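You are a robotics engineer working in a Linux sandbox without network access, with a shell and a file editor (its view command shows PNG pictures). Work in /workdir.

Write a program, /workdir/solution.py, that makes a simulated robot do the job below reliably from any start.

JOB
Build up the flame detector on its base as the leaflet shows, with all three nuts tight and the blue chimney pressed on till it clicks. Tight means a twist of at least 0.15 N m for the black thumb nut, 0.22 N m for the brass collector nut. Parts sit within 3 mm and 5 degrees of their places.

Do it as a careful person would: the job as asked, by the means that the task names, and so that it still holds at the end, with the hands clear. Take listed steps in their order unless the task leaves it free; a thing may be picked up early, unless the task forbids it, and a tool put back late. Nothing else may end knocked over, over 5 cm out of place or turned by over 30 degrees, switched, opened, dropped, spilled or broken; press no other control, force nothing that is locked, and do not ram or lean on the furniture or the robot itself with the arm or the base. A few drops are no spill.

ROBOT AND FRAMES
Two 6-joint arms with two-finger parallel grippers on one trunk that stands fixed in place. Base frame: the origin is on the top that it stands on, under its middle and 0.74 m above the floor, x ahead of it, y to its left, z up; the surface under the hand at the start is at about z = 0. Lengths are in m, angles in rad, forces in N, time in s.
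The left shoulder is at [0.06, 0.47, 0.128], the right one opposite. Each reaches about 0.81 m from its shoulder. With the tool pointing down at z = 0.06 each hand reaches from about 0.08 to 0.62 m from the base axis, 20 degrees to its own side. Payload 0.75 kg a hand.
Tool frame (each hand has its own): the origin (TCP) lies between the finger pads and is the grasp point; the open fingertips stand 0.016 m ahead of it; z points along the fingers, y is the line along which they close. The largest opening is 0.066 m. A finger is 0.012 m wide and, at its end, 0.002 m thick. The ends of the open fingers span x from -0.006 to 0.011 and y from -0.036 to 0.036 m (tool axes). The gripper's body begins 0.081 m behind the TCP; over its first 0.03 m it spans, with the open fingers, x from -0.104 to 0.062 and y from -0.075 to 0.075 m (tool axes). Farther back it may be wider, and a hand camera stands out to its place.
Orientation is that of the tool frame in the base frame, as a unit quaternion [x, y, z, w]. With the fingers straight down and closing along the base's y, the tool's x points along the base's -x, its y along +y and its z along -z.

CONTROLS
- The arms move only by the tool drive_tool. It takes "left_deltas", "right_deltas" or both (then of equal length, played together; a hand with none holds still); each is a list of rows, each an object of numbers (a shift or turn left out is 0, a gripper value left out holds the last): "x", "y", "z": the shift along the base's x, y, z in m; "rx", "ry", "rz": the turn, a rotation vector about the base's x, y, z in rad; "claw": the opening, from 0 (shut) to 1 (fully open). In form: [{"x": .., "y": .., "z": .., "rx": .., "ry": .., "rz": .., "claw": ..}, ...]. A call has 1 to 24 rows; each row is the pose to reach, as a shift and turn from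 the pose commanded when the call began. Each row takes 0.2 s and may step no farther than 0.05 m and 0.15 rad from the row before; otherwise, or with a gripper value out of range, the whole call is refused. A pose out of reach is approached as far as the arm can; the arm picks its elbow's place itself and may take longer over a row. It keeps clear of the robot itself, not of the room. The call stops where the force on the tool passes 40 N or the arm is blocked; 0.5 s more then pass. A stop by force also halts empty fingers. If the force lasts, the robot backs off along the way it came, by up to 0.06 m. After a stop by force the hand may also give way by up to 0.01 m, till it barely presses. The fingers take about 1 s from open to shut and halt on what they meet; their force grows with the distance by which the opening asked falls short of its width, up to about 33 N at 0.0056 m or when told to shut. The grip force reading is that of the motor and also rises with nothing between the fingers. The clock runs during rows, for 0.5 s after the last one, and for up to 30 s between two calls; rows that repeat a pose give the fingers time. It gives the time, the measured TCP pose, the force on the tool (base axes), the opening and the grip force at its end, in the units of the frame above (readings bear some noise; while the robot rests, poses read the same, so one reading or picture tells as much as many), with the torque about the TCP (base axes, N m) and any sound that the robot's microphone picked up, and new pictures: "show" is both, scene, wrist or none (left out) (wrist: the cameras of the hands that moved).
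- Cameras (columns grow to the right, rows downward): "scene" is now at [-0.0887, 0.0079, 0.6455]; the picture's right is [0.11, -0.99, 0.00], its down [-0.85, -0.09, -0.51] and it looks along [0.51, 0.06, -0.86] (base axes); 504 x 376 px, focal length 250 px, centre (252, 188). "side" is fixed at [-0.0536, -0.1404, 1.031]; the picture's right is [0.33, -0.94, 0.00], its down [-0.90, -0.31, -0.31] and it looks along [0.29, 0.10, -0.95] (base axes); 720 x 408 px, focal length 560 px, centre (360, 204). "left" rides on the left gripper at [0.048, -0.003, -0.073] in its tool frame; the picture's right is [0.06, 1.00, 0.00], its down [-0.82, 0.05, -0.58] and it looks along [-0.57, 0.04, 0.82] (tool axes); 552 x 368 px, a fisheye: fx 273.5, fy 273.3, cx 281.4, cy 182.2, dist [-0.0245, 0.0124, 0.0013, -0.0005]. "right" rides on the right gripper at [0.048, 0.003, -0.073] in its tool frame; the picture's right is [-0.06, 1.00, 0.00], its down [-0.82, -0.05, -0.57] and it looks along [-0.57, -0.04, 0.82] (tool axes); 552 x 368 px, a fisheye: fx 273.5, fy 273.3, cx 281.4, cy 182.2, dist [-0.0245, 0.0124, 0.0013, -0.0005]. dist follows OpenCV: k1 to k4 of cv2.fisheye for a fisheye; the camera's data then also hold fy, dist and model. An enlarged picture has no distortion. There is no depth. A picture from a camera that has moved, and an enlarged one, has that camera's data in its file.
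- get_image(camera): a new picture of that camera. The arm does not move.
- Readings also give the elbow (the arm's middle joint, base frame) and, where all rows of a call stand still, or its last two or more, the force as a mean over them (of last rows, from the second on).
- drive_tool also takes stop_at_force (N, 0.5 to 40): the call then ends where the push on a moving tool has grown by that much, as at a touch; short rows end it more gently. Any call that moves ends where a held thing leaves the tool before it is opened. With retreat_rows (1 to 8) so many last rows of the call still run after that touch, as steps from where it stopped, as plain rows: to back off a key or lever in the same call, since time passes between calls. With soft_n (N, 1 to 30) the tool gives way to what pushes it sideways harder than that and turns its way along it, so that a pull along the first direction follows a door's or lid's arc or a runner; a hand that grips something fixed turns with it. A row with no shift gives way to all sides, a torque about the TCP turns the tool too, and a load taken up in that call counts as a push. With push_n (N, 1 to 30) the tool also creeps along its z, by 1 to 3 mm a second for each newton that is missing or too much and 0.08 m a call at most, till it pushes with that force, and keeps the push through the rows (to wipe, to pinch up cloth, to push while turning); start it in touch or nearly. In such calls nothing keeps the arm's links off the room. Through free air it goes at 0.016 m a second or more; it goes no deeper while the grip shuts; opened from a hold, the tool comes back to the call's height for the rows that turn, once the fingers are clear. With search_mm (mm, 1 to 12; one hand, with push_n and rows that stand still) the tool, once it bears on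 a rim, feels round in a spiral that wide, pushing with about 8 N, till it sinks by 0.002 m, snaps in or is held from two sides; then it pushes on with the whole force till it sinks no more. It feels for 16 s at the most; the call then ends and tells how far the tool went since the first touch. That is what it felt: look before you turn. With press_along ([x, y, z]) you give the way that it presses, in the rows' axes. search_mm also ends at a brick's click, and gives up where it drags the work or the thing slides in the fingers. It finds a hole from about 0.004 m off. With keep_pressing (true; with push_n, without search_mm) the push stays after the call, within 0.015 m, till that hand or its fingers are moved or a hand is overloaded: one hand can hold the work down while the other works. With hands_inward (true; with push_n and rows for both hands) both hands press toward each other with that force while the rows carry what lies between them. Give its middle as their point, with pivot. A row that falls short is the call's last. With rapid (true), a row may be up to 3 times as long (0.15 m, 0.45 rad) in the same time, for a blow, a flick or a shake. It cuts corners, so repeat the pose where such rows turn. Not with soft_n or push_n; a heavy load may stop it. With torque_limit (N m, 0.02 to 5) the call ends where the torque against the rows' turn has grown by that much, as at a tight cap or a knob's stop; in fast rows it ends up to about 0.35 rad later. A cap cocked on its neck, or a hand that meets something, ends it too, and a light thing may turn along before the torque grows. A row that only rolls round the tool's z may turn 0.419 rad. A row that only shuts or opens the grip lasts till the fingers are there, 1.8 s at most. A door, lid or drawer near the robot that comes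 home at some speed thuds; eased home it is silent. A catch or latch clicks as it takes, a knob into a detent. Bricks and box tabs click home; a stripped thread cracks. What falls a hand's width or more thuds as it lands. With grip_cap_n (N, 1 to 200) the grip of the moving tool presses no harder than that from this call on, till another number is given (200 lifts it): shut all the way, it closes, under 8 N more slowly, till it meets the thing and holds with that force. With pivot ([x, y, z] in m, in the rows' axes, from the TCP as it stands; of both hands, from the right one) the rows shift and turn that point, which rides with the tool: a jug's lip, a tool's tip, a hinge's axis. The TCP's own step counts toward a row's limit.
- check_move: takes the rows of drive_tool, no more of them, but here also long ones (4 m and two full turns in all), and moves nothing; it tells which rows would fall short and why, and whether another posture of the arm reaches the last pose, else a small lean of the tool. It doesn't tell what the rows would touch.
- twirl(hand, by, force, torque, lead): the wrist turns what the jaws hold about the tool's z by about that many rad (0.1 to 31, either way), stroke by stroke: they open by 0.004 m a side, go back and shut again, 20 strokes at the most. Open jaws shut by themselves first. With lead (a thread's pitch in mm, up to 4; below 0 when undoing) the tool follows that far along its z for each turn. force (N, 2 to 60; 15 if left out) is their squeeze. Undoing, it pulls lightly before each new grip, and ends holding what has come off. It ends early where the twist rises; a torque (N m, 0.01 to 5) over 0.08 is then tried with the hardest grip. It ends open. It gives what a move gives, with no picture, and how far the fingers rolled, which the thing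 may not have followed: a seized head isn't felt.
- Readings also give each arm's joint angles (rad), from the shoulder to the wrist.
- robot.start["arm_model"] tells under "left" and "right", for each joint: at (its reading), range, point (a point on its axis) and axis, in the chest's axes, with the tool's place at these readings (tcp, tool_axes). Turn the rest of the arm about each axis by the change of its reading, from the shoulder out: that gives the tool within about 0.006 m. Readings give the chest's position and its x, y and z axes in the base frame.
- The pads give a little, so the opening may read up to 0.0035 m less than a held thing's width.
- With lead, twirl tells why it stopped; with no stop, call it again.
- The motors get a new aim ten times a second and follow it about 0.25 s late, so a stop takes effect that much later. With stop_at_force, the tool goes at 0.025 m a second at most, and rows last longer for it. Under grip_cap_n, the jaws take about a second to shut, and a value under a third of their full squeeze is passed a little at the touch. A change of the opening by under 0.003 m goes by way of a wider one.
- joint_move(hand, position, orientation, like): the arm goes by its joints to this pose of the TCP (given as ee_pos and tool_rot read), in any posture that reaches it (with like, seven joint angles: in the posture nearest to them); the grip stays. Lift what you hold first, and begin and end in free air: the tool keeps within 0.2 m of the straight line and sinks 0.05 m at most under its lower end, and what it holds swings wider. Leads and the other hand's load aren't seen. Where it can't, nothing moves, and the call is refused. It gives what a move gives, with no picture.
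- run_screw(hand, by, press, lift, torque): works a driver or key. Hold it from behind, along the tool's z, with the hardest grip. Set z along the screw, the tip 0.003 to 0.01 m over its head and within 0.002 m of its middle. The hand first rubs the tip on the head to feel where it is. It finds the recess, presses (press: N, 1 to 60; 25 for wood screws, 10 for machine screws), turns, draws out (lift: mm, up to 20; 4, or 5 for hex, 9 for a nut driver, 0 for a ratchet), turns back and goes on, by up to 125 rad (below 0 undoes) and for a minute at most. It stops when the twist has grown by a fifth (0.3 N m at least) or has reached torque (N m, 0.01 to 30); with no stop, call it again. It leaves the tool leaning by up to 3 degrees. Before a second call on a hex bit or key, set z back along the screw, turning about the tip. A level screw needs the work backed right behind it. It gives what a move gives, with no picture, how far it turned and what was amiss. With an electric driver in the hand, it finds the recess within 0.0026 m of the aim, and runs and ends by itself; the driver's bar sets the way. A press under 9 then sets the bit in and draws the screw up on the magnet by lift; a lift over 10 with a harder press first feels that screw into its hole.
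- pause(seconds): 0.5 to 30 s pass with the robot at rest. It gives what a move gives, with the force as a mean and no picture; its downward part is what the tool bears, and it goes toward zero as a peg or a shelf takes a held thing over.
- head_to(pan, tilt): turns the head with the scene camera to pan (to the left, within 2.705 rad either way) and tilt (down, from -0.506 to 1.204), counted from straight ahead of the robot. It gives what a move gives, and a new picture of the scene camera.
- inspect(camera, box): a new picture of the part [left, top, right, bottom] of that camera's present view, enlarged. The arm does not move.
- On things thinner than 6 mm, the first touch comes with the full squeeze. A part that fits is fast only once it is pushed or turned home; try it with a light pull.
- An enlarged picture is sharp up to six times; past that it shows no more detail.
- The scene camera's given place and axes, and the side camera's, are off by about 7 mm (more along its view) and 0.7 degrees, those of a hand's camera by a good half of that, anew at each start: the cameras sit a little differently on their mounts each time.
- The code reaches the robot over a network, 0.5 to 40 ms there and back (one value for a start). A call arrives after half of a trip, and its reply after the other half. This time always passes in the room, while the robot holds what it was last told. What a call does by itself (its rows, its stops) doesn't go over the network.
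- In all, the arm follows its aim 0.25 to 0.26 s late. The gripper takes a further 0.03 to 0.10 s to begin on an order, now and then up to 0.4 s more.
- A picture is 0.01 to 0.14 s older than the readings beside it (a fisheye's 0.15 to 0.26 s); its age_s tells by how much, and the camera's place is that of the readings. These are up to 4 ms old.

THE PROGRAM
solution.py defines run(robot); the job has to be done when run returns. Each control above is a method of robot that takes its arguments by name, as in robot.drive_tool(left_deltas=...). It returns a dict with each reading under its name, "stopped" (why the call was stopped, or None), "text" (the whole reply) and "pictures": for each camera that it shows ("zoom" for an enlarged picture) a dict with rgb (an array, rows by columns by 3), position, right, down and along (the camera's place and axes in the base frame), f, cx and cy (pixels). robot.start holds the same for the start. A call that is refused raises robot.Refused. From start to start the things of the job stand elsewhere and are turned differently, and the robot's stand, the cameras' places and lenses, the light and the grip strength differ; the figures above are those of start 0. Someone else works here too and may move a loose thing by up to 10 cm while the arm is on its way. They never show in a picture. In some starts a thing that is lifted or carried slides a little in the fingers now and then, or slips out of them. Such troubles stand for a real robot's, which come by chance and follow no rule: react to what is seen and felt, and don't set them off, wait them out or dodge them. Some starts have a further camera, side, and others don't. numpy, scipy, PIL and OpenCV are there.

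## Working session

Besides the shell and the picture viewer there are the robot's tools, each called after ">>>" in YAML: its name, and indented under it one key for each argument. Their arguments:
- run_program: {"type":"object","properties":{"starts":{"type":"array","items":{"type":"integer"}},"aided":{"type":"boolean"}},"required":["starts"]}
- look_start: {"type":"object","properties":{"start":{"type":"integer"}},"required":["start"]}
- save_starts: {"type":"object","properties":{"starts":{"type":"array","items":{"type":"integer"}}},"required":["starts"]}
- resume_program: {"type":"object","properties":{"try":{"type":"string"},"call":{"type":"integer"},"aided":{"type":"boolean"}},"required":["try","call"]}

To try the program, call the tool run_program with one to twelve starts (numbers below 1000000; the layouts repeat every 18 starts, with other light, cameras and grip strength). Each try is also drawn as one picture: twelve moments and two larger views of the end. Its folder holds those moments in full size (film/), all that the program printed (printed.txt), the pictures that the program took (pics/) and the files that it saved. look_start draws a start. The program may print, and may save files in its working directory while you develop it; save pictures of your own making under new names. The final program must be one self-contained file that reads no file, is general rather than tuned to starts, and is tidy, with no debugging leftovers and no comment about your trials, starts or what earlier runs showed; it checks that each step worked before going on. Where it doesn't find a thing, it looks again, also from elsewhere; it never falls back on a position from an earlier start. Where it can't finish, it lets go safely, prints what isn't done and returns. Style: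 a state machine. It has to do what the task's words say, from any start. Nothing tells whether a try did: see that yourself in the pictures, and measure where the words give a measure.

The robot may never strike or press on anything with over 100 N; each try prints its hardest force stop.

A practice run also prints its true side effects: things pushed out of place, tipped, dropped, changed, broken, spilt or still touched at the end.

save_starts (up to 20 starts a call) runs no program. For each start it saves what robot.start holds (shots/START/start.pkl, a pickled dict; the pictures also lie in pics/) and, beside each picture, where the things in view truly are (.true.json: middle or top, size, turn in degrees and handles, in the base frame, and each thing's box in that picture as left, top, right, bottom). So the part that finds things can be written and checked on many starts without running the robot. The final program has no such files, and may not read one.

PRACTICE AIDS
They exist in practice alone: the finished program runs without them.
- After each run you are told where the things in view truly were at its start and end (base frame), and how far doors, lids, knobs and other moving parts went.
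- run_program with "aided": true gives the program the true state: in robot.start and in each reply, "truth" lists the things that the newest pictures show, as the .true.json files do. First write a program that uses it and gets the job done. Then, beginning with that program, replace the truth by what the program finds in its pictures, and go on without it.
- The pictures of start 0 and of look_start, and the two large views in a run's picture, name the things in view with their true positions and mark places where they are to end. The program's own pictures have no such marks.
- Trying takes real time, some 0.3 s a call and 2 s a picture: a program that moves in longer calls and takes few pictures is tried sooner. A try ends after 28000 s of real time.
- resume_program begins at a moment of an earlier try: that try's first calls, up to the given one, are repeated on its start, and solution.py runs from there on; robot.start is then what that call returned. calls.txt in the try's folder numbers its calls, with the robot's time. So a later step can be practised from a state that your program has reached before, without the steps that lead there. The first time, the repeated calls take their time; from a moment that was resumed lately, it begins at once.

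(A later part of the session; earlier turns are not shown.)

```bash
cd /workdir && sed -n 305,392p src/g_job.py && cat src/b_parts.py
```

```text
    def finish(self):
        self.park()
        print("The flame detector is built up.")

    def give_up(self):
        print("Not done:", ", ".join(step.kind.name for step in STEPS[len(self.world.fitted):]))
        if self.held is not None and self.holding():
            self.lift()
            self.lay(self.planner.parting(self.arm, self.thing, self.held))
        else:
            self.held = None
            self.arm.grip(self.arm.opening + 8 * MM)
            self.arm.rise(0.05)
        self.park()

    # ----- Moving

    def go(self, arm, goal, opening=None):
        """Takes a hand over to the goal, or a little above it; a hand that holds a part keeps its grip."""
        goal, laden = shifted(goal, arm.droop(goal) * Z), arm is self.arm and self.held is not None
        load = apply(self.held, self.thing.kind.points) if laden else np.zeros((0, 3))
        near = length(gap(arm.tool, goal)[:2]) < 0.015 and length(gap(arm.tool, goal)[3:]) < 0.2
        via = () if near else self.planner.route(arm, goal, opening or arm.opening, load)
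        arm.approach(goal, via, opening=None if laden else opening)

    def go_and_look(self, arms, point, distance, turn, lean=0.0, opening=FULL_OPENING, watched=False):
        found = self.planner.viewpoint(arms, point, distance, turn, lean)[1]
        if found is None:
            raise Setback("no hand can get a view of that place")
        self.employ(found[0], point, watched)
        self.go(*found, opening)

    def allowed_grasp(self, thing):
        """The best grasp that does not bring the hand too near the robot's own body."""
        for _ in range(12):
            grasp = self.planner.plan(self.step, thing)[1]
            if grasp is None:
                break
            arm, above = grasp.arm, grasp.tool(thing.T, grasp.rise)
            self.employ(arm, thing.middle, watched=False)
            if arm.may_pass([*self.planner.route(arm, above, grasp.opening), above, grasp.tool(thing.T, -2 * MM)]):
                return grasp
            self.planner.failures.append((arm, grasp.tool(thing.T), np.inf))
        raise Setback(f"no hand can get at the {thing.kind.name}")

    def reach_for(self, thing):
        """Brings an open hand over the part and has it look again, until the part lies as planned. Gives the grasp."""
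        for _ in range(3):
            grasp, planned = self.allowed_grasp(thing), thing.T
            self.go(grasp.arm, grasp.tool(thing.T, grasp.rise + 10 * MM), grasp.opening)
            if self.examine(rough=False):
                if length(gap(planned, thing.T)[:3]) < 11 * MM and length(gap(planned, thing.T)[3:]) < 12 * DEG:
                    return grasp
            elif not self.examine(rough=True):
                break
        raise self.doubt()

    def doubt(self):
        """The setback of a part that is not where it was seen; the next survey will pass over that place."""
        self.scene.doubted.append(self.thing)
        return Setback(f"the {self.thing.kind.name} is not where it was seen")

    def withdraw(self, arm, goal):
        if length(gap(arm.tool, goal)[:3]) > 0.03:
            self.go(arm, goal, FULL_OPENING)

    def parking(self, arm):
        return pose([0.25, np.sign(arm.shoulder[1]) * 0.45, 0.22], DOWN)

    def park(self):
        for arm in self.arms:
            self.withdraw(arm, self.parking(arm))

    def employ(self, arm, point, watched):
        """Makes this the working arm. The other watches the assembly from its own side, or keeps out of the way."""
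        if arm is not self.arm:
            self.arm, self.other, self.link = arm, self.arm, -self.link
        base, there = self.world.base[:3, 3], self.other.tool[:3, 3]
        towards = self.other.outward(base)
        post = pose([*(base - 0.28 * level(towards))[:2], 0.16], about_z(towards) @ about_y(-0.4) @ DOWN)
        if watched:
            self.withdraw(self.other, post)
        elif length((there - point)[:2]) < 0.27 or length((there - base)[:2]) < 0.25:
            self.withdraw(self.other, post if length((post[:3, 3] - point)[:2]) > 0.27 else self.parking(self.other))

    def holding(self):
        return self.arm.squeeze > 4 and abs(self.arm.opening + 1.5 * MM - self.thing.kind.width) < 3.5 * MM



# ---------------------------------------------------------------------------
# The things of the job (mm; each stands on its origin with z up, as it is fitted)
# ---------------------------------------------------------------------------

STUDS = [(8, -48), (8, 48)]
STUD_HOLES = [(x, y, 3.75) for x, y in STUDS]
STUD = Turned([(0, 40), (3, 40), (3, 55), (2, 56), (0, 56)])
GAS_FITTING = Screen(Prism(rectangle(-43, -20, -6, 6), 16, 30))
BASE = Body(Prism(rectangle(-45, 45, -80, 80), 0, 10), Prism(rectangle(-25, 25, -60, 60), 10, 40),
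            Turned([(3.3, 40, 0), (8, 40), (8, 47.6), (7.6, 48), (4.3, 48), (3.3, 47)]),
            *[(STUD, at(x, y)) for x, y in STUDS], (GAS_FITTING, at(0, 28)), (GAS_FITTING, at(0, -28)))
BASE_FEET = 4 * MM

BOARD = Prism(rectangle(-80, 80, -110, 110), 0, 10)
HOUSING_BOARD = Body(BOARD, (cylinder(8, 10, 25), at(0, -75)), Screen(Prism(rectangle(-54, -18, -12, 88), 10, 18)))
COLLECTOR_BOARD = Body(BOARD, (cylinder(11, 10, 32), at(42, 69)))
BOARD_RIM = Body(*[Prism(rectangle(*span), 0, 10) for span in (
    (-80, -79, -110, 110), (79, 80, -110, 110), (-80, 80, -110, -109), (-80, 80, 109, 110))])
BOARD_LABEL = Prism(rectangle(-79, -61, -80, 48), 9, 10)

POLE = Body(cylinder(55, 0, 6), cylinder(44, 0, 30), (cylinder(28, 0, 560), at(R=about_y(-15 * DEG))))
FOOT_PLATE = [107 * level(a + np.pi / 8)[:2] for a in all_round(8)]
ARM_FOOT = Body(Prism(FOOT_PLATE, 0, 7), Turned([(0, 7), (80, 7), (80, 17), (60, 30), (60, 170), (0, 170)]),
                Prism(rectangle(-260, -60, -62, 62), 0, 60))


# Colours, as ranges of three logarithms: brightness against the picture's usual, red to green, and green to blue.
RED = (-9, 9), (0.4, 9), (-9, 9)
YELLOW = (-9, 9), (-9, 0.4), (0.35, 9)
BLUE = (-9, 9), (-9, -0.2), (-9, -0.28)
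BLACK = (-9, -0.2), (-0.25, 0.35), (-0.25, 0.35)
WHITE = (0.22, 9), (-0.15, 0.15), (-0.2, 0.2)
STEEL = (-9, 9), (-0.3, 0.3), (-0.3, 0.3)


class Kind:
    """A sort of part. The fingers take it where it is width wide, at the height grip_at, with their tips one of the
    depths past that point and the point this far aside of the tool's axis. Flats are the headings of its flat sides."""

    def __init__(self, name, colour, body, width, grip_at, depths, aside=2, flats=(), keyed=False, two_ended=False):
        self.name, self.colour, self.body = name, colour, body
        self.flats, self.keyed, self.two_ended = np.array(flats), keyed, two_ended
        self.width, self.aside, self.depths = width * MM, aside * MM, np.array(depths) * MM
        self.waist = grip_at * MM * Z
        self.points = body.edges(-np.ones(3), 4 * MM)[0]
        low, high = self.points.min(0), self.points.max(0)
        self.middle, self.radius = (low + high) / 2, length(high - low) / 2
        self.end_over_end = pose(2 * self.middle[2] * Z, np.diag([1.0, -1.0, -1.0]))

    def off_flat(self, direction):
        """The turn from this heading to the nearest flat side."""
        return min(wrap(self.flats - direction), key=abs, default=0.0)

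    def upright(self, T):
        """The same pose, with the upper end of a two-ended part called its top."""
        return T @ self.end_over_end if self.two_ended and T[2, 2] < -0.3 else T

    def spins(self, T):
        """The pose turned about the part's axis in the ways that look nearly, but not quite, the same."""
        turns = (0, 180) if self.keyed else (0, -10, 10, -20, 20, 30) if len(self.flats) else (0,)
        return [T @ pose(R=about_z(turn * DEG)) for turn in turns]

    def rocked(self, T):
        """The pose tilted about the part's middle, by a little and by more, to all sides."""
        middle = apply(T, self.middle)
        return [pose(middle, rot(level(direction) * tilt * DEG)) @ pose(-middle) @ T
                for tilt in (12, 24) for direction in all_round(8)]

    def posed(self, middle, tilt, direction, spin=0.0):
        """The pose with its middle here and its axis tilted towards the direction."""
        R = about_z(direction) @ about_y(tilt) @ about_z(spin)
        return pose(middle - R @ self.middle, R)

    def ways_to_lie(self, middle):
        """Poses in which the part may have come to rest: on an end, on its side, or leaning on an edge."""
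        if self.keyed:
            return [self.posed(middle, tilt, direction) for direction in all_round(36)
                    for tilt in ((0,) if self.two_ended else (0, 105 * DEG, -105 * DEG))]
        ends = [self.posed(middle, tilt, 0) for tilt in ((0,) if self.two_ended else (0, np.pi))]
        tilts = (40, 90) if self.two_ended else (25, 55, 82, 98)
        count = 30 if self.radius > 2 * self.width else 12
        return [U for T in ends for U in self.spins(T)] + [
            self.posed(middle, tilt * DEG, direction, np.pi / 2) for tilt in tilts for direction in all_round(count)]


JET = Kind("flame jet", STEEL, Body(
    Turned([(0, 0.8), (3, 0.8), (3, 20, 0), (0, 20)]), Prism(hexagon(5.54), 20, 31),
    Hull([(*corner, z) for z, radius in ((31, 5.54), (31.5, 5)) for corner in hexagon(radius)],
         [(6 + k, 6 + (k + 1) % 6) for k in range(6)]),
    Turned([(0, 31), (2, 31.5), (1.2, 36, 0), (1.2, 40), (0, 40)])),
    width=10, grip_at=27, depths=(5, 3), flats=all_round(6) + np.pi / 6)
GASKET = Kind("red gasket", RED, Body(
    Prism(rectangle(-23, 23, -58, 58), 0, 2, STUD_HOLES + [(0, 0, 8.75)], foot_shows=False)),
    width=46, grip_at=1, depths=(6, 1), flats=(0, np.pi), keyed=True, two_ended=True)
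HOUSING = Kind("detector housing", STEEL, Body(
    Prism(rectangle(-23, 23, -58, 58), 0, 5, STUD_HOLES),
    Turned([(9.5, 5, 0), (15, 5), (15, 51), (14, 52), (11.8, 52), (11.2, 51.2), (11.2, 48), (9.5, 48)]),
    Screen(Prism(rectangle(-32, -12, -5, 5), 17, 30))),
    width=30, grip_at=42, depths=(8, 5), keyed=True)
THUMB_NUT = Kind("black thumb nut", BLACK, Body(
    Turned([(3, 0), (7, 0), (7, 4, 0), (10.9, 4), (10.9, 13.5, 0), (10.43, 14), (4.3, 14), (3.05, 14)])),
    width=21.6, grip_at=9.5, depths=(4,), aside=0)
INSULATOR = Kind("white insulator", WHITE, Body(
    Turned([(7.1, 0), (10.4, 0), (10.8, 0.4), (10.8, 11.6), (10.4, 12), (7.1, 12), (6.3, 11.2), (6.3, 0.8)])),
    width=21.6, grip_at=8.5, depths=(3,), two_ended=True)
TUBE = Kind("collector tube", STEEL, Body(
    Turned([(4.8, 0, 0), (6, 0.6), (6, 37.5, 0), (10.5, 37.5), (10.5, 39.5), (6, 39.5), (6, 64.2), (5.4, 65),
            (4.8, 65)])),
    width=12, grip_at=52, depths=(8, 4))
BRASS_NUT = Kind("brass collector nut", YELLOW, Body(
    Turned([(15.4, 0), (18, 0), (18, 14.5, 0), (18.9, 14.6), (18.9, 33.5, 0), (18, 34), (7.2, 34), (7.2, 30),
            (15.4, 30, 0)])),
    width=38, grip_at=25, depths=(7,), aside=0)
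CHIMNEY = Kind("blue chimney", BLUE, Body(
    Turned([(6.3, 0), (12, 0), (12, 4), (10, 6), (10, 27.5), (9.5, 28), (6.3, 28)])),
    width=20, grip_at=17, depths=(7, 4))


class Step:
    """A step of the leaflet. Heights over the base: of the part's seat, of where it may be let go, of where it meets
    its mate (the part of an earlier step, or the base) and of where it is clear of all that stands beneath it.
    A twist or a click makes it fast."""

    def __init__(self, kind, seat, let_go, entry, clear=0, mate=None, place=(0, 0), twist=0.0, clicks=False):
        self.kind, self.mate, self.twist, self.clicks = kind, mate, twist, clicks
        self.seat, self.let_go = at(*place, seat), let_go * MM
        self.entry, self.clear = entry * MM, max(clear, entry) * MM

    def raised(self, z):
        return pose([*self.seat[:2, 3], z])


STEPS = [Step(JET, 28, 29, 48),
         Step(GASKET, 40, 49, 56, clear=68),
         Step(HOUSING, 42, 42, 56, clear=68),
         Step(THUMB_NUT, 47.5, 54, 56, place=STUDS[0], twist=0.15),
         Step(THUMB_NUT, 47.5, 54, 56, place=STUDS[1], twist=0.15),
         Step(INSULATOR, 90, 91, 94, mate=2),
         Step(TUBE, 64.5, 65, 102, mate=5),
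         Step(INSULATOR, 104, 105, 129.5, mate=6),
         Step(BRASS_NUT, 86, 90, 99.5, clear=129.5, mate=2, twist=0.22),
         Step(CHIMNEY, 120, 121, 129.5, mate=6, clicks=True)]


class Thing:
    """A part and where it is; one that is caught on the assembly need not lie on anything."""

    def __init__(self, kind, T, caught=False):
        self.kind, self.T, self.caught = kind, T, caught

    @property
    def middle(self):
        return apply(self.T, self.kind.middle)

    @property
    def points(self):
        return apply(self.T, self.kind.points)
```

```bash
cd /workdir && cat dev/x_snap.py; cat dev/build.sh; cat dev/hooks.py; cat dev/record.py; cat dev/heard.py; cat /tmp/p2.py; ls runs | tail -40
```

```text
import re, numpy as np, cv2
def run(robot):
    print([k for k in robot.start], robot.start.get('t'))
    side,other,box='right','left',[240,262,296,318]
    n=[0]
    def shot(tag):
        r=robot.inspect(camera=other,box=box); n[0]+=1
        cv2.imwrite('x%02d_%s.png'%(n[0],tag),r['pictures']['zoom']['rgb'][:,:,::-1])
    def drive(dz,claw=None,rows=2,tag=None,**k):
        R=[dict(z=dz*0.001*min(1,(i+1)/max(1,rows-1)),**({} if claw is None else dict(claw=claw))) for i in range(rows)]
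        r=robot.drive_tool(**{side+'_deltas':R},**k)
        tr={t['name']:t for t in r.get('truth') or []}
        f=lambda m:tr.get(m) and (tr[m]['foot_top_z'],tr[m]['centre'][2])
        print('x%02d'%(n[0]+1) if tag else '   ','dz',dz,'claw',claw,'z %.1f'%(r[side+'_ee_pos'][2]*1000),r[side+'_contact_force'],re.findall('heard: (.*)',r['text']),f('blue chimney'),f('collector tube'),r['stopped'] or '')
        if tag: shot(tag)
        return r
    shot('start')
    drive(-5,rows=6,tag='pressed')
    drive(0,0.42,tag='open')
    drive(0,0,tag='shut')
    drive(-5,rows=6,tag='p2')
    drive(-5,rows=6,tag='p3')
    drive(-5,rows=6,tag='p4')
    drive(-5,rows=6,tag='p5')
    drive(-5,rows=6,tag='p6')
    for k in range(14):
        r=drive(4,rows=4,tag='up')
#!/bin/bash
# build.sh [extras...] : src + extras + trace hooks + recorder
cd /workdir; cat src/[a-g]_*.py "$@" dev/hooks.py dev/record.py > solution.py; python3 -m py_compile solution.py && wc -l solution.py


# ---- dev only: trace ----
import traceback as _tb, pickle as _pickle, time as _time
np.set_printoptions(precision=1,suppress=True,linewidth=250)
_trace=open('trace.txt','w'); _job=[None]; _last={}; _states=[]
def _n(): return len(_job[0].robot.log)-1
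def _say(*a): print(_n(),*a,file=_trace,flush=True)
def _draw(view,items,screens=()):
    im=view.rgb[:,:,::-1].copy()
    for k,(body,T) in enumerate(items):
        _,px,n=outline(view,body,T,[*screens,*items[:k],*items[k+1:]],step=5)
        if len(px)==0: continue
        off,cl=nearest_edges(view,px,n,2)
        for p,o,c in zip(px,off,cl): cv2.circle(im,(int(p[0]*16),int(p[1]*16)),12,(0,255,0) if c>0.4 and abs(o)<1 else (0,0,255),-1,cv2.LINE_AA,4)
    return im
def _save(name,ims): cv2.imwrite('%04d_%s.jpg'%(_n(),name),np.hstack([cv2.resize(i,(440,440),interpolation=cv2.INTER_AREA) for i in ims]),[1,85])
def _true(j,name,near):
    for n,kw,r in j.robot.log[::-1]:
        T=[t for t in r.get('truth') or [] if t['name']==name]
        if T:
            t=min(T,key=lambda t:length(np.array(t['centre'])-near)); return np.array(t['centre']),t['yaw'],t['tilt']
        if n=='drive_tool': return None
def _tr(j,near=None):
    t=_true(j,j.step.kind.name,j.arm.tool[:3,3] if near is None else near); b=_true(j,'detector base',0)
    if t is None or b is None: return ''
    B=pose([*b[0][:2],0.004],about_z((b[1]+90)*DEG))
    return 'TRUE %s yaw %d tilt %d base %s %d'%(apply(inv(B),t[0])/MM-j.step.kind.middle[2]/MM*Z,t[1]-b[1],t[2],b[0][:2]/MM,b[1])
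def _wrap(cls,name,after,before=None):
    f=getattr(cls,name)
    def g(self,*a,**k):
        pre=None
        try: pre=before(self,*a,**k) if before else None
        except Exception: _say('HOOK',_tb.format_exc()[-300:])
        try: r=f(self,*a,**k)
        except (ValueError,IndexError,TypeError,AttributeError,KeyError): _say('EXC',name,_tb.format_exc()[-700:]); raise
        try: after(self,r,pre,*a,**k)
        except Exception: _say('HOOK',_tb.format_exc()[-300:])
        return r
    g.__name__=name; setattr(cls,name,g)
def _pp(T): return 'p %s tilt %.1f yaw %.1f'%(T[:3,3]/MM,angle(T[:3,2],Z)/DEG,heading(T[:3,0])/DEG)
def _t(j): return [r['t'] for n,k,r in j.robot.log if 't' in r][-1]
def _dump(j,what):
    th=lambda t:None if t is None else (t.kind.name,t.T.copy(),t.caught)
    _states.append(dict(i=_n(),what=what,side=j.arm.side,link=j.link,base=j.base,wbase=j.world.base,held=j.held,thing=th(j.thing),fitted=[th(t) for t in j.world.fitted],loose=[th(t) for t in j.world.loose],
        boards=[(b is HOUSING_BOARD,T) for b,T in j.world.boards],backdrop=(j.world.backdrop.ys,j.world.backdrop.xs),corr=j.scene.correction,fast=j.fast,tries=j.tries,setbacks=list(j.setbacks),
        arms=[{k:v for k,v in a.__dict__.items() if k not in('robot','lens')} for a in j.arms]))
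_wrap(Job,'__init__',lambda j,r,p,robot:_job.__setitem__(0,j))
for _s in('survey','calibrate','choose','search','pick','carry','hover','insert','set_down','check','screw','press','recover','finish','give_up'):
    _wrap(Job,_s,lambda *a:None,lambda j,_s=_s:(_say('==',_s.upper(),len(j.world.fitted),j.arm.side,'t',_t(j)),_dump(j,_s)))
_wrap(Job,'solve_offsets',lambda j,r,p,s,b:len(s) in(4,8) and _say('offsets',j.arms[0].offsets/DEG,j.arms[1].offsets/DEG,'base',j.world.base[:2,3]/MM,round(heading(j.world.base[:3,0])/DEG,1)))
_locate=locate
def locate(view,body,guesses,radius,belief,screens=(),*a,**k):
    f=_locate(view,body,guesses,radius,belief,screens,*a,**k); _last['loc']=(view,body,f,screens); return f
_fit_pair=fit_pair
def fit_pair(own,watching,bodies,poses,*a):
    r=_fit_pair(own,watching,bodies,poses,*a)
    if 'pair' not in _last or r[2].support>_last['pair'][3][2].support+0.02: _last['pair']=(own,[v.placed(r[2].T@inv(poses[2])@v.T) for v in watching],bodies,r)
    return r
def _parts(sc,r,p,view,kinds,screens=(),caught=False):
    w=sc.world; j=_job[0]; im=view.rgb[:,:,::-1].copy(); s=''
    for b,T in w.robot+w.fixtures()+[(t.kind.body,t.T) for t in w.loose]:
        for q in outline(view,b,T,step=3)[1]: cv2.circle(im,(int(q[0]),int(q[1])),1,(0,255,0),-1)
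    cv2.imwrite('%04d_scene.jpg'%_n(),im,[1,80])
    for t in w.loose:
        if t.kind in kinds:
            tt=_true(j,t.kind.name,t.middle); s+=' %s %s %.0f'%(t.kind.name.split()[-1][:4],((t.middle-(tt[0] if tt else 0))/MM).round().astype(int),angle(t.T[:3,2],Z)/DEG)+('/%d'%tt[2] if tt else '?')
    _say('parts',s,'MISSING' if any(w.missing(k) for k in kinds) else '',[k.name for k in kinds if w.missing(k)])
_wrap(Scene,'find_parts',_parts)
def _examined(j,r,T,rough):
    v,b,f,sc=_last['loc']; _save('exam',[_draw(v,[(b,f.T)],sc)]); m=apply(f.T,j.thing.kind.middle); t=_true(j,j.thing.kind.name,m)
    _say('exam',j.thing.kind.name,r,'%.2f'%f.support,'mid',m/MM,'tilt %.0f'%(angle(f.T[:3,2],Z)/DEG),'moved',(m-apply(T,j.thing.kind.middle))/MM,*(('err',(m-t[0])/MM,'tilt',t[2]) if t else ()))
_wrap(Job,'examine',_examined,lambda j,rough:(_dump(j,'examine%d'%rough),j.thing.T)[1])
def _planned(p,r,t0,step,thing):
    g=r[1]
    _say('plan %.1f'%r[0],*((g.arm.side,'lean %.0f'%(angle(g.held[:3,2],-Z)/DEG),'tool',g.tool(thing.T)[:3,2].round(2).tolist(),'open %.0f'%(g.opening/MM)) if g else ()),'cpu %.1f'%(_time.process_time()-t0))
_wrap(Planner,'plan',_planned,lambda *a:_time.process_time())
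def _held(j): return 'held %s axis %s'%(apply(j.held,j.thing.kind.waist)/MM,j.held[:2,2]/DEG)
def _carried(j,r,h):
    v,b,f,sc=_last['loc']; _save('held',[_draw(v,[(b,j.arm.tool@j.held)],sc)]); _say('in hand %.2f'%f.support,_held(j),'change',gap(h,j.held)[:3]/MM,gap(h,j.held)[3:]/DEG,'w %.1f'%(j.arm.opening/MM))
_wrap(Job,'carry',_carried,lambda j:j.held)
def _viewed(j,r,p,f): _last.update(views=r,sup=[]); _last.pop('pair',None)
_wrap(Job,'take_views',_viewed)
_wrap(Job,'find_assembly',lambda j,r,p,*a:_last['sup'].append(round(float(r.support),2)))
def _shot(j,name):
    if 'pair' in _last:
        own,watching,bodies,r=_last['pair']; _last['sup'].append(tuple(round(float(f.support),2) for f in r[:2]))
        _save(name,[_draw(v,[(bodies[0],r[0].T),(bodies[1],r[1].T)],[j.arm.hand()]) for v in own+watching])
    else: _save(name,[v.rgb[:,:,::-1] for v in sum(_last['views'],[])])
_wrap(Job,'refine',lambda j,r,p,*a:_shot(j,'obs' if j.held is not None else 'placed'))
def _observed(j,r,h):
    T=j.arm.tool@j.held; _say('obs',_last['sup'],_pp(j.seated(T)),'change',gap(h,j.held)[:3]/MM,gap(h,j.held)[3:]/DEG,_tr(j))
_wrap(Job,'observe_held',_observed,lambda j:(_dump(j,'observe_held'),j.held)[1])
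def _placed(j,r,p):
    if 'pair' not in _last: _shot(j,'placed')
    _say('placed',_last['sup'],'NONE' if r is None else _pp(j.seated(r)),_tr(j,j.target(j.step.seat[2,3])[:3,3]))
_wrap(Job,'observe_placed',_placed,lambda j:_dump(j,'observe_placed'))
def _settled(a,r,n,goal,within,tries,straight=0,point=np.zeros(3)):
    _say('  settle calls',_n()-n,'miss',(apply(goal,point)-apply(a.tool,point))/MM,gap(a.tool,goal)[3:]/DEG)
_wrap(Arm,'settle',_settled,lambda *a,**k:_n())
def _extra(r): return [l[:90] for l in r['text'].split('\n') if l.strip() and not l.startswith(('left_','right_','chest','head','t:','left joints','right joints','stops so'))]
_wrap(Arm,'push',lambda a,r,T,shift,force:_say('  push',shift/MM,'went',gap(T,a.tool)[:3]/MM,'F',a.force,'w %.1f'%(a.opening/MM),_extra(r),_tr(_job[0])),lambda a,*x:a.tool)
_wrap(Arm,'rise',lambda a,r,T,h,way=Z:_say('  rise %.0f'%(h/MM),'went',gap(T,a.tool)[:3]/MM,'w %.1f'%(a.opening/MM),_extra(a.robot.log[-1][2])),lambda a,*x:a.tool)
def _rolled(a,r,p,strokes,force=200,sink=0):
    j=_job[0]; _say('  roll',[(round(o/MM),round(float(t),2)) for o,t in strokes],'M %.2f'%r,'w %.1f'%(a.opening/MM),'tcp',j.seated(a.tool)[:3,3]/MM,'F',a.force,'g %.0f'%a.squeeze,_extra(a.robot.log[-1][2]),_tr(j))
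_wrap(Arm,'roll',_rolled)
_wrap(Job,'tighten',lambda j,r,p,span,idle,place:_say('  tighten rolled %.2f'%r,'fast',j.fast,'idle %.2f'%idle))
_print=print
def print(*a,**k):
    if 'file' not in k and _job[0] is not None: _print(_n(),'##',*a,file=_trace,flush=True)
    if 'file' in k or 'is done' not in str(a[0]): _print(*a,**k)
_wrap(Arm,'may_pass',lambda a,r,t0,poses:r or _say('  GUARD',a.robot.log[-1][2]['text'][:150],'wall %.1f'%(_time.time()-t0)),lambda *a:_time.time())


# ---- dev only: log all calls ----
import pickle as _pickle, time as _time
_LIMIT=6000
class _Late(Exception): pass
class _Recorder:
    def __init__(s,robot):
        s.t0=_time.time(); s._r=robot; s.start=robot.start; s.Refused=robot.Refused; s.log=[]; s._rec('start',{},robot.start)
    def _rec(s,name,kw,r):
        d={k:v for k,v in r.items() if k!='pictures'}
        d['pictures']={c:{a:b for a,b in p.items() if a!='rgb'} for c,p in r.get('pictures',{}).items()}
        s.log.append((name,kw,d))
    def __getattr__(s,name):
        def call(**kw):
            try: r=getattr(s._r,name)(**kw)
            except s.Refused as e:
                s.log.append((name,kw,{'refused':str(e),'pictures':{}})); print('  #%d REFUSED'%(len(s.log)-1),name,e); raise
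            s._rec(name,kw,r)
            if _time.time()-s.t0>_LIMIT: raise _Late()
            if r.get('stopped') and 'stop_at_force' not in kw: _say('STOPPED',name,r['stopped'])
            return r
        return call
_run=run
def run(robot):
    rec=_Recorder(robot); t0=_time.time()
    try: _run(rec)
    except _Late: print('DEV TIME LIMIT')
    finally:
        _pickle.dump(rec.log,open('log.pkl','wb')); _pickle.dump(_states,open('states.pkl','wb')); print('calls',len(rec.log),'wall',round(_time.time()-t0),'cpu',round(_time.process_time()))
"""heard.py run...: all sounds"""
import sys,pickle,re
for run in sys.argv[1:]:
    try: L=pickle.load(open(f'/workdir/runs/{run}/log.pkl','rb'))
    except Exception: continue
    print(run,[(i,m) for i,(n,k,r) in enumerate(L) for m in re.findall(r'heard: (.*)',r.get('text',''))])
import sys,pickle,re,numpy as np
run,a,b=sys.argv[1],int(sys.argv[2]),int(sys.argv[3])
L=pickle.load(open(f'/workdir/runs/{run}/log.pkl','rb'))
for i in range(a,min(b,len(L))):
    n,k,r=L[i]
    if n!='drive_tool': continue
    side='left' if 'left_deltas' in k else 'right'
    tr={t['name']:t for t in r.get('truth') or []}
    c=tr.get('blue chimney'); bb=tr.get('brass collector nut'); t=tr.get('collector tube'); row=k[side+'_deltas'][-1]
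    print(i,side[0],'dz %.1f'%(row.get('z',0)*1000),np.round(np.array(r[side+'_ee_pos'])*1000,1),r[side+'_contact_force'],'w',r[side+'_grip_width'],re.findall('heard: (.*)',r['text']),c and (c['centre'],c['tilt'],c['foot_top_z']),bb and bb['foot_top_z'],t and t['foot_top_z'],(r['stopped'] or '')[:20])
013_start0
013_start1
013_start12
013_start13
013_start3
013_start4
013_start6
013_start7
014_start20
014_start23
014_start24
014_start25
014_start26
014_start27
014_start28
014_start29
014_start32
014_start33
014_start34
014_start35
015_start16
016_start24
016_start25
016_start26
016_start27
016_start31
016_start32
016_start33
016_start34
016_start35
017_start36
017_start37
017_start38
017_start39
017_start40
017_start41
017_start46
017_start47
017_start48
018_start39
```

```bash
cd /workdir && python3 dev/heard.py 017_start{36,37,38,39,40,41,46,47,48} 016_start{24,25,26,27,31,32,33,34,35} 013_start{0,1,3,4,12,13} 014_start{20,23,28,29,34}; ls *.png | head -50
```

```text
017_start36 [(617, 'snap')]
017_start37 [(577, 'snap')]
017_start38 [(631, 'snap'), (633, 'pop'), (655, 'snap'), (664, 'pop')]
017_start39 [(550, 'snap'), (552, 'pop')]
017_start40 [(645, 'snap'), (647, 'pop')]
017_start41 [(560, 'snap')]
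017_start46 [(547, 'snap'), (553, 'pop')]
017_start47 [(628, 'snap')]
017_start48 [(677, 'snap')]
016_start24 [(581, 'snap'), (583, 'pop')]
016_start25 [(579, 'snap'), (581, 'pop')]
016_start26 [(691, 'snap'), (693, 'pop')]
016_start27 [(613, 'snap'), (615, 'pop')]
016_start31 [(700, 'snap'), (702, 'pop'), (720, 'snap'), (729, 'pop')]
016_start32 [(538, 'snap')]
016_start33 [(581, 'snap'), (587, 'pop')]
016_start34 [(573, 'snap'), (575, 'pop')]
016_start35 [(586, 'snap')]
013_start0 [(591, 'snap'), (593, 'pop')]
013_start1 [(514, 'snap'), (516, 'pop')]
013_start3 [(610, 'snap'), (612, 'pop')]
013_start4 [(600, 'snap'), (602, 'pop')]
013_start12 [(577, 'snap')]
013_start13 [(694, 'snap')]
014_start20 [(539, 'snap')]
014_start23 []
014_start28 [(410, 'thud'), (641, 'snap'), (647, 'pop')]
014_start29 [(570, 'snap')]
014_start34 [(808, 'snap')]ls: cannot access '*.png': No such file or directory
```

```bash
cd /workdir && for a in "017_start36 610 626" "017_start37 570 586" "017_start41 553 568" "017_start47 621 636" "017_start39 543 558" "017_start40 638 653" "017_start46 540 558" "017_start38 624 670"; do echo == $a; python3 /tmp/p2.py $a; done; ls /workdir /workdir/dev
```

```text
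== 017_start36 610 626
610 r dz 0.3 [246.7  66.6 160. ] [5.3, 10.4, 2.0] w 0.0186 [] ([0.252, 0.062, 0.151], 0, [0.137, 0.165]) [0.09, 0.124] [0.068, 0.133] 
611 r dz -0.3 [248.6  65.7 160.5] [3.5, 9.2, 2.5] w 0.0186 [] ([0.254, 0.061, 0.151], 0, [0.137, 0.165]) [0.09, 0.124] [0.068, 0.133] 
612 r dz -14.4 [249.   65.  148.7] [4.0, 9.2, 1.3] w 0.0186 [] ([0.254, 0.06, 0.14], 0, [0.125, 0.154]) [0.09, 0.124] [0.068, 0.133] 
617 r dz -5.0 [248.8  65.3 147.1] [4.6, 10.3, 5.1] w 0.0185 ['snap'] ([0.254, 0.061, 0.138], 1, [0.124, 0.152]) [0.09, 0.124] [0.068, 0.133] 
618 r dz 1.5 [248.8  65.2 147.1] [0.9, 0.0, -7.4] w 0.0185 [] ([0.254, 0.061, 0.138], 1, [0.124, 0.152]) [0.09, 0.124] [0.068, 0.133] 
619 r dz 0.0 [248.4  64.8 147.1] [2.0, 5.5, 0.6] w 0.0283 [] ([0.254, 0.061, 0.138], 0, [0.124, 0.152]) [0.09, 0.124] [0.068, 0.133] 
620 r dz 56.9 [245.8  62.9 208.9] [-2.5, -7.2, -3.4] w 0.0283 [] ([0.254, 0.061, 0.138], 0, [0.124, 0.152]) [0.09, 0.124] [0.068, 0.133] 
621 r dz 10.0 [247.8  65.4 208.3] [4.6, 10.3, 5.0] w 0.0659 [] ([0.254, 0.061, 0.138], 0, [0.124, 0.152]) [0.09, 0.124] [0.068, 0.133] 
== 017_start37 570 586
574 r dz 0.5 [256.7 -46.4 165.7] [0.7, 1.4, 1.9] w 0.0185 [] ([0.255, -0.043, 0.151], 0, [0.137, 0.165]) [0.09, 0.124] [0.068, 0.133] 
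575 r dz -0.1 [255.2 -46.6 165.8] [0.3, 1.8, 1.6] w 0.0185 [] ([0.254, -0.043, 0.151], 1, [0.137, 0.165]) [0.09, 0.124] [0.068, 0.133] 
576 r dz -0.2 [255.4 -45.9 166.2] [0.7, 0.3, 2.7] w 0.0185 [] ([0.254, -0.043, 0.151], 0, [0.137, 0.165]) [0.09, 0.124] [0.068, 0.133] 
577 r dz -14.3 [255.2 -46.5 152.6] [-1.6, -1.2, -1.7] w 0.0185 ['snap'] ([0.254, -0.044, 0.138], 0, [0.124, 0.152]) [0.09, 0.124] [0.068, 0.133] stopped in row 15 (r
582 r dz 0.0 [255.2 -46.5 152.6] [-0.1, -1.2, -2.0] w 0.0185 [] ([0.254, -0.044, 0.138], 0, [0.124, 0.152]) [0.09, 0.124] [0.068, 0.133] 
583 r dz 0.0 [255.1 -46.6 152.7] [-2.5, -3.4, -1.7] w 0.0276 [] ([0.254, -0.044, 0.138], 0, [0.124, 0.152]) [0.09, 0.124] [0.068, 0.133] 
584 r dz 50.3 [255.1 -48.4 192.2] [0.2, 1.2, -2.6] w 0.0276 [] ([0.254, -0.044, 0.138], 0, [0.124, 0.152]) [0.09, 0.124] [0.068, 0.133] 
585 r dz 10.0 [256.6 -46.3 206.7] [3.1, 6.7, 0.2] w 0.0659 [] ([0.254, -0.044, 0.138], 0, [0.124, 0.152]) [0.09, 0.124] [0.068, 0.133] 
== 017_start41 553 568
553 r dz -13.1 [253.2 -38.1 156.7] [-1.1, -1.3, -0.8] w 0.0188 [] ([0.255, -0.041, 0.143], 4, [0.128, 0.159]) [0.09, 0.124] [0.068, 0.133] stopped in row 11 (r
554 r dz -6.2 [252.8 -37.9 156.4] [1.8, 0.7, 0.8] w 0.0188 [] ([0.254, -0.041, 0.143], 4, [0.128, 0.158]) [0.09, 0.124] [0.068, 0.133] 
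559 r dz -5.0 [252.8 -38.2 152.1] [0.5, 1.1, 2.2] w 0.0188 [] ([0.254, -0.041, 0.139], 4, [0.124, 0.154]) [0.09, 0.124] [0.068, 0.133] 
560 r dz -5.0 [252.5 -37.8 151.1] [-0.4, -1.4, 13.4] w 0.0188 ['snap'] ([0.254, -0.041, 0.138], 0, [0.124, 0.152]) [0.09, 0.124] [0.068, 0.133] 
561 r dz 4.0 [252.5 -37.9 151.1] [-1.6, -3.3, 3.7] w 0.0188 [] ([0.254, -0.041, 0.138], 0, [0.124, 0.152]) [0.09, 0.124] [0.068, 0.133] 
562 r dz 0.0 [252.3 -37.8 149.9] [-0.6, -3.0, -0.8] w 0.0277 [] ([0.254, -0.041, 0.138], 0, [0.124, 0.152]) [0.09, 0.124] [0.068, 0.133] 
563 r dz 57.4 [251.2 -38.7 192.5] [0.1, 1.3, -2.0] w 0.0277 [] ([0.254, -0.041, 0.138], 0, [0.124, 0.152]) [0.09, 0.124] [0.068, 0.133] 
564 r dz 10.0 [253.  -37.3 205.3] [3.2, 6.0, 2.2] w 0.0658 [] ([0.254, -0.041, 0.138], 0, [0.124, 0.152]) [0.09, 0.124] [0.068, 0.133] 
== 017_start47 621 636
622 r dz 0.1 [254.4  60.5 159.8] [4.0, 9.5, 0.8] w 0.0188 [] ([0.254, 0.061, 0.15], 0, [0.136, 0.164]) [0.09, 0.124] [0.068, 0.133] 
623 r dz -12.5 [254.3  60.1 148.7] [4.2, 10.9, 1.3] w 0.0188 [] ([0.254, 0.061, 0.139], 0, [0.125, 0.153]) [0.09, 0.124] [0.068, 0.133] 
628 r dz -5.0 [254.7  60.2 147.7] [3.4, 9.3, 2.2] w 0.0188 ['snap'] ([0.254, 0.061, 0.138], 1, [0.124, 0.152]) [0.09, 0.124] [0.068, 0.133] 
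629 r dz 0.7 [254.7  60.1 147.7] [4.2, 10.5, 2.6] w 0.0188 [] ([0.254, 0.061, 0.138], 1, [0.124, 0.152]) [0.09, 0.124] [0.068, 0.133] 
630 r dz 0.0 [253.9  59.2 144.9] [1.0, 1.6, -0.7] w 0.0276 [] ([0.254, 0.061, 0.138], 0, [0.124, 0.152]) [0.09, 0.124] [0.068, 0.133] 
631 r dz 58.0 [252.4  57.6 212.5] [-2.2, -7.6, -3.1] w 0.0276 [] ([0.254, 0.061, 0.138], 0, [0.124, 0.152]) [0.09, 0.124] [0.068, 0.133] 
632 r dz 10.1 [255.1  60.7 211.8] [4.5, 11.4, 4.3] w 0.0655 [] ([0.254, 0.061, 0.138], 0, [0.124, 0.152]) [0.09, 0.124] [0.068, 0.133] 
== 017_start39 543 558
543 r dz -0.2 [208.8  12.9 159.8] [3.0, 9.0, 2.0] w 0.0185 [] ([0.205, 0.01, 0.15], 0, [0.136, 0.164]) [0.09, 0.124] [0.068, 0.133] 
544 r dz 0.3 [208.4  13.6 160.1] [3.5, 9.0, 0.6] w 0.0185 [] ([0.205, 0.01, 0.151], 0, [0.137, 0.165]) [0.09, 0.124] [0.068, 0.133] 
545 r dz -13.4 [208.1  13.3 148.8] [2.9, 7.9, 1.0] w 0.0185 [] ([0.204, 0.01, 0.139], 0, [0.125, 0.153]) [0.09, 0.124] [0.068, 0.133] 
550 r dz -5.0 [208.3  13.  147.9] [3.6, 7.1, 3.6] w 0.0185 ['snap'] ([0.205, 0.01, 0.138], 0, [0.124, 0.152]) [0.09, 0.124] [0.068, 0.133] 
551 r dz 1.1 [208.3  13.  147.9] [2.8, 7.1, 3.8] w 0.0185 [] ([0.205, 0.01, 0.138], 0, [0.124, 0.152]) [0.09, 0.124] [0.068, 0.133] 
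552 r dz 0.0 [207.9  13.1 148. ] [0.7, 2.1, -0.6] w 0.0276 ['pop'] ([0.205, 0.01, 0.139], 0, [0.125, 0.153]) [0.09, 0.124] [0.068, 0.133] 
553 r dz 52.3 [207.1  10.5 198.5] [-0.9, -3.5, -2.7] w 0.0276 [] ([0.205, 0.01, 0.139], 0, [0.125, 0.153]) [0.09, 0.124] [0.068, 0.133] 
554 r dz 10.0 [207.4  13.2 206.2] [2.6, 7.2, 2.5] w 0.0654 [] ([0.205, 0.01, 0.139], 0, [0.125, 0.153]) [0.09, 0.124] [0.068, 0.133] 
== 017_start40 638 653
638 r dz 0.3 [256.8  62.5 160.6] [4.2, 10.7, 2.3] w 0.0188 [] ([0.256, 0.063, 0.15], 0, [0.136, 0.165]) [0.09, 0.124] [0.068, 0.133] 
639 r dz -13.2 [256.2  62.3 155. ] [3.3, 6.4, 5.4] w 0.0187 [] ([0.255, 0.063, 0.145], 2, [0.13, 0.159]) [0.09, 0.124] [0.068, 0.133] 
644 r dz -5.0 [255.9  62.3 154.8] [3.5, 6.7, 7.1] w 0.0187 [] ([0.255, 0.063, 0.145], 2, [0.13, 0.159]) [0.09, 0.124] [0.068, 0.133] 
645 r dz -5.0 [256.1  61.6 148.1] [3.0, 6.8, 5.7] w 0.0187 ['snap'] ([0.255, 0.062, 0.138], 2, [0.124, 0.152]) [0.09, 0.124] [0.068, 0.133] 
646 r dz 1.7 [256.1  61.6 148.1] [3.1, 6.2, 1.3] w 0.0187 [] ([0.255, 0.062, 0.138], 1, [0.124, 0.152]) [0.09, 0.124] [0.068, 0.133] 
647 r dz 0.0 [256.1  61.3 146.9] [3.5, 5.1, 1.4] w 0.0278 ['pop'] ([0.255, 0.062, 0.138], 0, [0.124, 0.152]) [0.09, 0.124] [0.068, 0.133] 
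648 r dz 62.4 [254.7  58.8 216.5] [-3.2, -8.7, -3.9] w 0.0278 [] ([0.255, 0.062, 0.138], 0, [0.124, 0.152]) [0.09, 0.124] [0.068, 0.133] 
649 r dz 10.0 [256.1  62.1 211.8] [4.8, 11.2, 3.0] w 0.0657 [] ([0.255, 0.062, 0.138], 0, [0.124, 0.152]) [0.09, 0.124] [0.068, 0.133] 
== 017_start46 540 558
543 r dz 0.5 [257.1 -37.8 162.3] [0.6, -0.4, 1.1] w 0.0186 [] ([0.255, -0.041, 0.151], 1, [0.136, 0.165]) [0.09, 0.124] [0.068, 0.133] 
544 r dz 0.2 [256.5 -38.8 162.4] [-0.9, -0.3, 0.6] w 0.0186 [] ([0.254, -0.042, 0.151], 1, [0.136, 0.165]) [0.09, 0.124] [0.068, 0.133] 
545 r dz 0.1 [256.1 -36.5 161.3] [0.8, 0.2, 2.2] w 0.0186 [] ([0.254, -0.039, 0.149], 0, [0.135, 0.164]) [0.09, 0.124] [0.068, 0.133] 
546 r dz 0.8 [256.8 -37.6 162.4] [-0.4, -0.2, 1.3] w 0.0186 [] ([0.255, -0.041, 0.151], 0, [0.136, 0.165]) [0.09, 0.124] [0.068, 0.133] 
547 r dz -13.3 [256.4 -37.5 150.3] [0.5, 1.2, 6.4] w 0.0186 ['snap'] ([0.254, -0.04, 0.138], 0, [0.124, 0.152]) [0.09, 0.124] [0.068, 0.133] 
552 r dz 1.9 [256.4 -37.5 150.3] [0.7, -0.4, 4.9] w 0.0186 [] ([0.254, -0.041, 0.138], 0, [0.124, 0.152]) [0.09, 0.124] [0.068, 0.133] 
553 r dz 0.0 [256.4 -37.6 150.4] [-1.7, -2.6, -1.6] w 0.0274 ['pop'] ([0.254, -0.04, 0.139], 0, [0.125, 0.153]) [0.09, 0.124] [0.068, 0.133] 
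554 r dz 50.0 [255.6 -38.6 186.8] [1.8, 5.1, 0.0] w 0.0274 [] ([0.254, -0.04, 0.139], 0, [0.125, 0.153]) [0.09, 0.124] [0.068, 0.133] 
555 r dz 10.0 [257.3 -37.8 198.7] [3.0, 6.9, 2.0] w 0.0654 [] ([0.254, -0.04, 0.139], 0, [0.125, 0.153]) [0.09, 0.124] [0.068, 0.133] 
== 017_start38 624 670
624 r dz 2.7 [257.8  57.3 161.4] [2.9, 9.1, 0.4] w 0.019 [] ([0.253, 0.06, 0.151], 1, [0.137, 0.165]) [0.09, 0.124] [0.068, 0.133] 
625 r dz -0.4 [258.7  57.5 162.4] [2.5, 7.8, 0.0] w 0.019 [] ([0.254, 0.06, 0.152], 0, [0.138, 0.166]) [0.09, 0.124] [0.068, 0.133] 
626 r dz -15.2 [257.8  56.8 149. ] [4.7, 8.4, 2.6] w 0.019 [] ([0.254, 0.06, 0.139], 0, [0.125, 0.153]) [0.09, 0.124] [0.068, 0.133] 
631 r dz -5.0 [258.   57.4 148. ] [4.4, 11.5, 3.2] w 0.019 ['snap'] ([0.254, 0.06, 0.138], 0, [0.124, 0.152]) [0.09, 0.124] [0.068, 0.133] 
632 r dz 1.0 [258.   57.4 148. ] [3.2, 8.5, -3.5] w 0.019 [] ([0.254, 0.06, 0.138], 0, [0.124, 0.152]) [0.09, 0.124] [0.068, 0.133] 
633 r dz 0.0 [257.6  56.3 148. ] [1.3, 2.1, -0.3] w 0.0278 ['pop'] ([0.254, 0.06, 0.138], 0, [0.124, 0.152]) [0.09, 0.124] [0.068, 0.133] 
634 r dz 55.5 [256.   55.6 203.9] [-1.0, -4.9, -1.8] w 0.0278 [] ([0.254, 0.06, 0.138], 0, [0.124, 0.152]) [0.09, 0.124] [0.068, 0.133] 
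635 r dz 10.0 [257.9  57.8 208.9] [4.3, 11.4, 2.6] w 0.066 [] ([0.254, 0.06, 0.138], 0, [0.124, 0.152]) [0.09, 0.124] [0.068, 0.133] 
640 r dz -52.0 [ 158.4 -208.8  177. ] [0.5, -0.6, 2.1] w 0.066 [] ([0.254, 0.06, 0.138], 0, [0.124, 0.152]) [0.09, 0.124] [0.068, 0.133] 
641 l dz 23.5 [260.7  67.  180.5] [-0.1, -0.2, 2.4] w 0.0288 [] ([0.254, 0.06, 0.138], 0, [0.124, 0.152]) [0.09, 0.124] [0.068, 0.133] 
647 l dz -4.1 [260.6  67.6 172.4] [1.0, 0.7, 2.3] w 0.0288 [] ([0.254, 0.06, 0.138], 0, [0.124, 0.152]) [0.09, 0.124] [0.068, 0.133] 
648 l dz 0.8 [260.1  67.8 172.4] [-1.8, 2.1, -0.7] w 0.0288 [] ([0.254, 0.06, 0.138], 0, [0.124, 0.152]) [0.09, 0.124] [0.068, 0.133] 
649 l dz 0.8 [260.7  67.2 175.9] [-0.1, -0.3, 1.9] w 0.0288 [] ([0.254, 0.06, 0.138], 0, [0.124, 0.152]) [0.09, 0.124] [0.068, 0.133] 
650 l dz -2.2 [262.5  69.1 173.4] [0.2, -0.2, 3.5] w 0.0288 [] ([0.254, 0.06, 0.138], 0, [0.124, 0.152]) [0.09, 0.124] [0.068, 0.133] 
651 l dz 0.2 [261.1  69.8 173.2] [-0.6, -0.3, 1.4] w 0.0288 [] ([0.254, 0.06, 0.138], 0, [0.124, 0.152]) [0.09, 0.124] [0.068, 0.133] 
652 l dz 0.3 [259.5  67.7 173.4] [-0.3, 0.0, 2.3] w 0.0288 [] ([0.254, 0.06, 0.138], 0, [0.124, 0.152]) [0.09, 0.124] [0.068, 0.133] 
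653 l dz 0.2 [261.6  67.7 174.6] [0.3, -0.8, 2.1] w 0.0288 [] ([0.254, 0.06, 0.138], 0, [0.124, 0.152]) [0.09, 0.124] [0.068, 0.133] 
654 l dz -22.1 [262.3  68.2 151.4] [0.9, -0.5, 0.7] w 0.0288 [] ([0.254, 0.06, 0.138], 0, [0.124, 0.152]) [0.09, 0.124] [0.068, 0.133] 
655 l dz 0.0 [261.3  68.4 150.4] [-2.6, 3.1, 6.6] w 0.0186 ['snap'] ([0.254, 0.06, 0.138], 0, [0.124, 0.152]) [0.09, 0.124] [0.068, 0.133] 
656 l dz -5.0 [261.2  68.4 150.3] [-0.6, -0.3, 13.1] w 0.0186 [] ([0.254, 0.06, 0.138], 0, [0.124, 0.152]) [0.09, 0.124] [0.068, 0.133] 
657 l dz -5.0 [261.2  68.5 149.9] [0.0, 0.3, 15.4] w 0.0186 [] ([0.254, 0.06, 0.138], 0, [0.124, 0.152]) [0.09, 0.124] [0.068, 0.133] 
658 l dz -5.0 [261.3  68.2 148.8] [-1.3, 0.8, 17.0] w 0.0185 [] ([0.254, 0.06, 0.138], 0, [0.124, 0.152]) [0.09, 0.124] [0.068, 0.133] 
659 l dz -5.0 [261.6  67.5 145.9] [-2.7, 1.6, 17.4] w 0.0185 [] ([0.254, 0.06, 0.138], 0, [0.124, 0.152]) [0.09, 0.124] [0.068, 0.133] 
660 l dz -5.0 [261.8  67.2 145. ] [-1.7, 3.6, 25.6] w 0.0185 [] ([0.254, 0.06, 0.138], 0, [0.124, 0.152]) [0.09, 0.124] [0.068, 0.133] 
661 l dz -5.0 [261.8  67.3 145. ] [-3.8, 7.5, 34.9] w 0.0185 [] ([0.254, 0.06, 0.138], 0, [0.124, 0.152]) [0.09, 0.124] [0.068, 0.133] 
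662 l dz 10.5 [261.9  67.2 145. ] [-3.9, 6.5, 16.0] w 0.0185 [] ([0.254, 0.06, 0.138], 0, [0.124, 0.152]) [0.09, 0.124] [0.068, 0.133] 
663 l dz 0.0 [264.9  68.7 145.1] [-2.3, 6.2, 16.2] w 0.0284 [] ([0.254, 0.06, 0.138], 0, [0.124, 0.152]) [0.09, 0.124] [0.068, 0.133] 
664 l dz 54.9 [263.4  70.5 174.1] [-0.3, 1.2, -2.2] w 0.0284 ['pop'] ([0.254, 0.06, 0.138], 0, [0.124, 0.152]) [0.09, 0.124] [0.068, 0.133] 
665 l dz 10.0 [261.7  70.1 196.5] [0.9, -0.4, 2.3] w 0.0661 [] ([0.254, 0.06, 0.138], 0, [0.124, 0.152]) [0.09, 0.124] [0.068, 0.133] 
/workdir:
__pycache__
dev
mont.py
pics
runs
shots
solution.py
src
start0

/workdir/dev:
again.py
aided.py
all_sc.sh
armerr.py
armerr2.py
armerr3.py
bad.awk
band.py
base_fits.pkl
build.sh
calls.py
data.py
dimfit.py
e1.py
e2.py
e3.py
e4.py
e5.py
e5lib.py
e6.py
e7.py
e8.py
e9.py
ed.py
h.py
heard.py
hooks.py
hov.py
jq.py
lag.py
lagfit.py
lib.py
m_all.py
m_base.py
m_base2.py
m_finger.py
m_finger2.py
m_jet.py
m_jet2.py
m_parts.py
obs.py
record.py
replay.py
resume.py
rl.sh
scenes.py
sol010.py
src_016
src_017
sum.sh
t_exam.py
t_lying.py
t_obs.py
t_plan.py
t_sc.py
t_scene.py
t_srch.py
t_twist.py
tr.sh
tt.py
unused.py
x_snap.py
xlib.py
```

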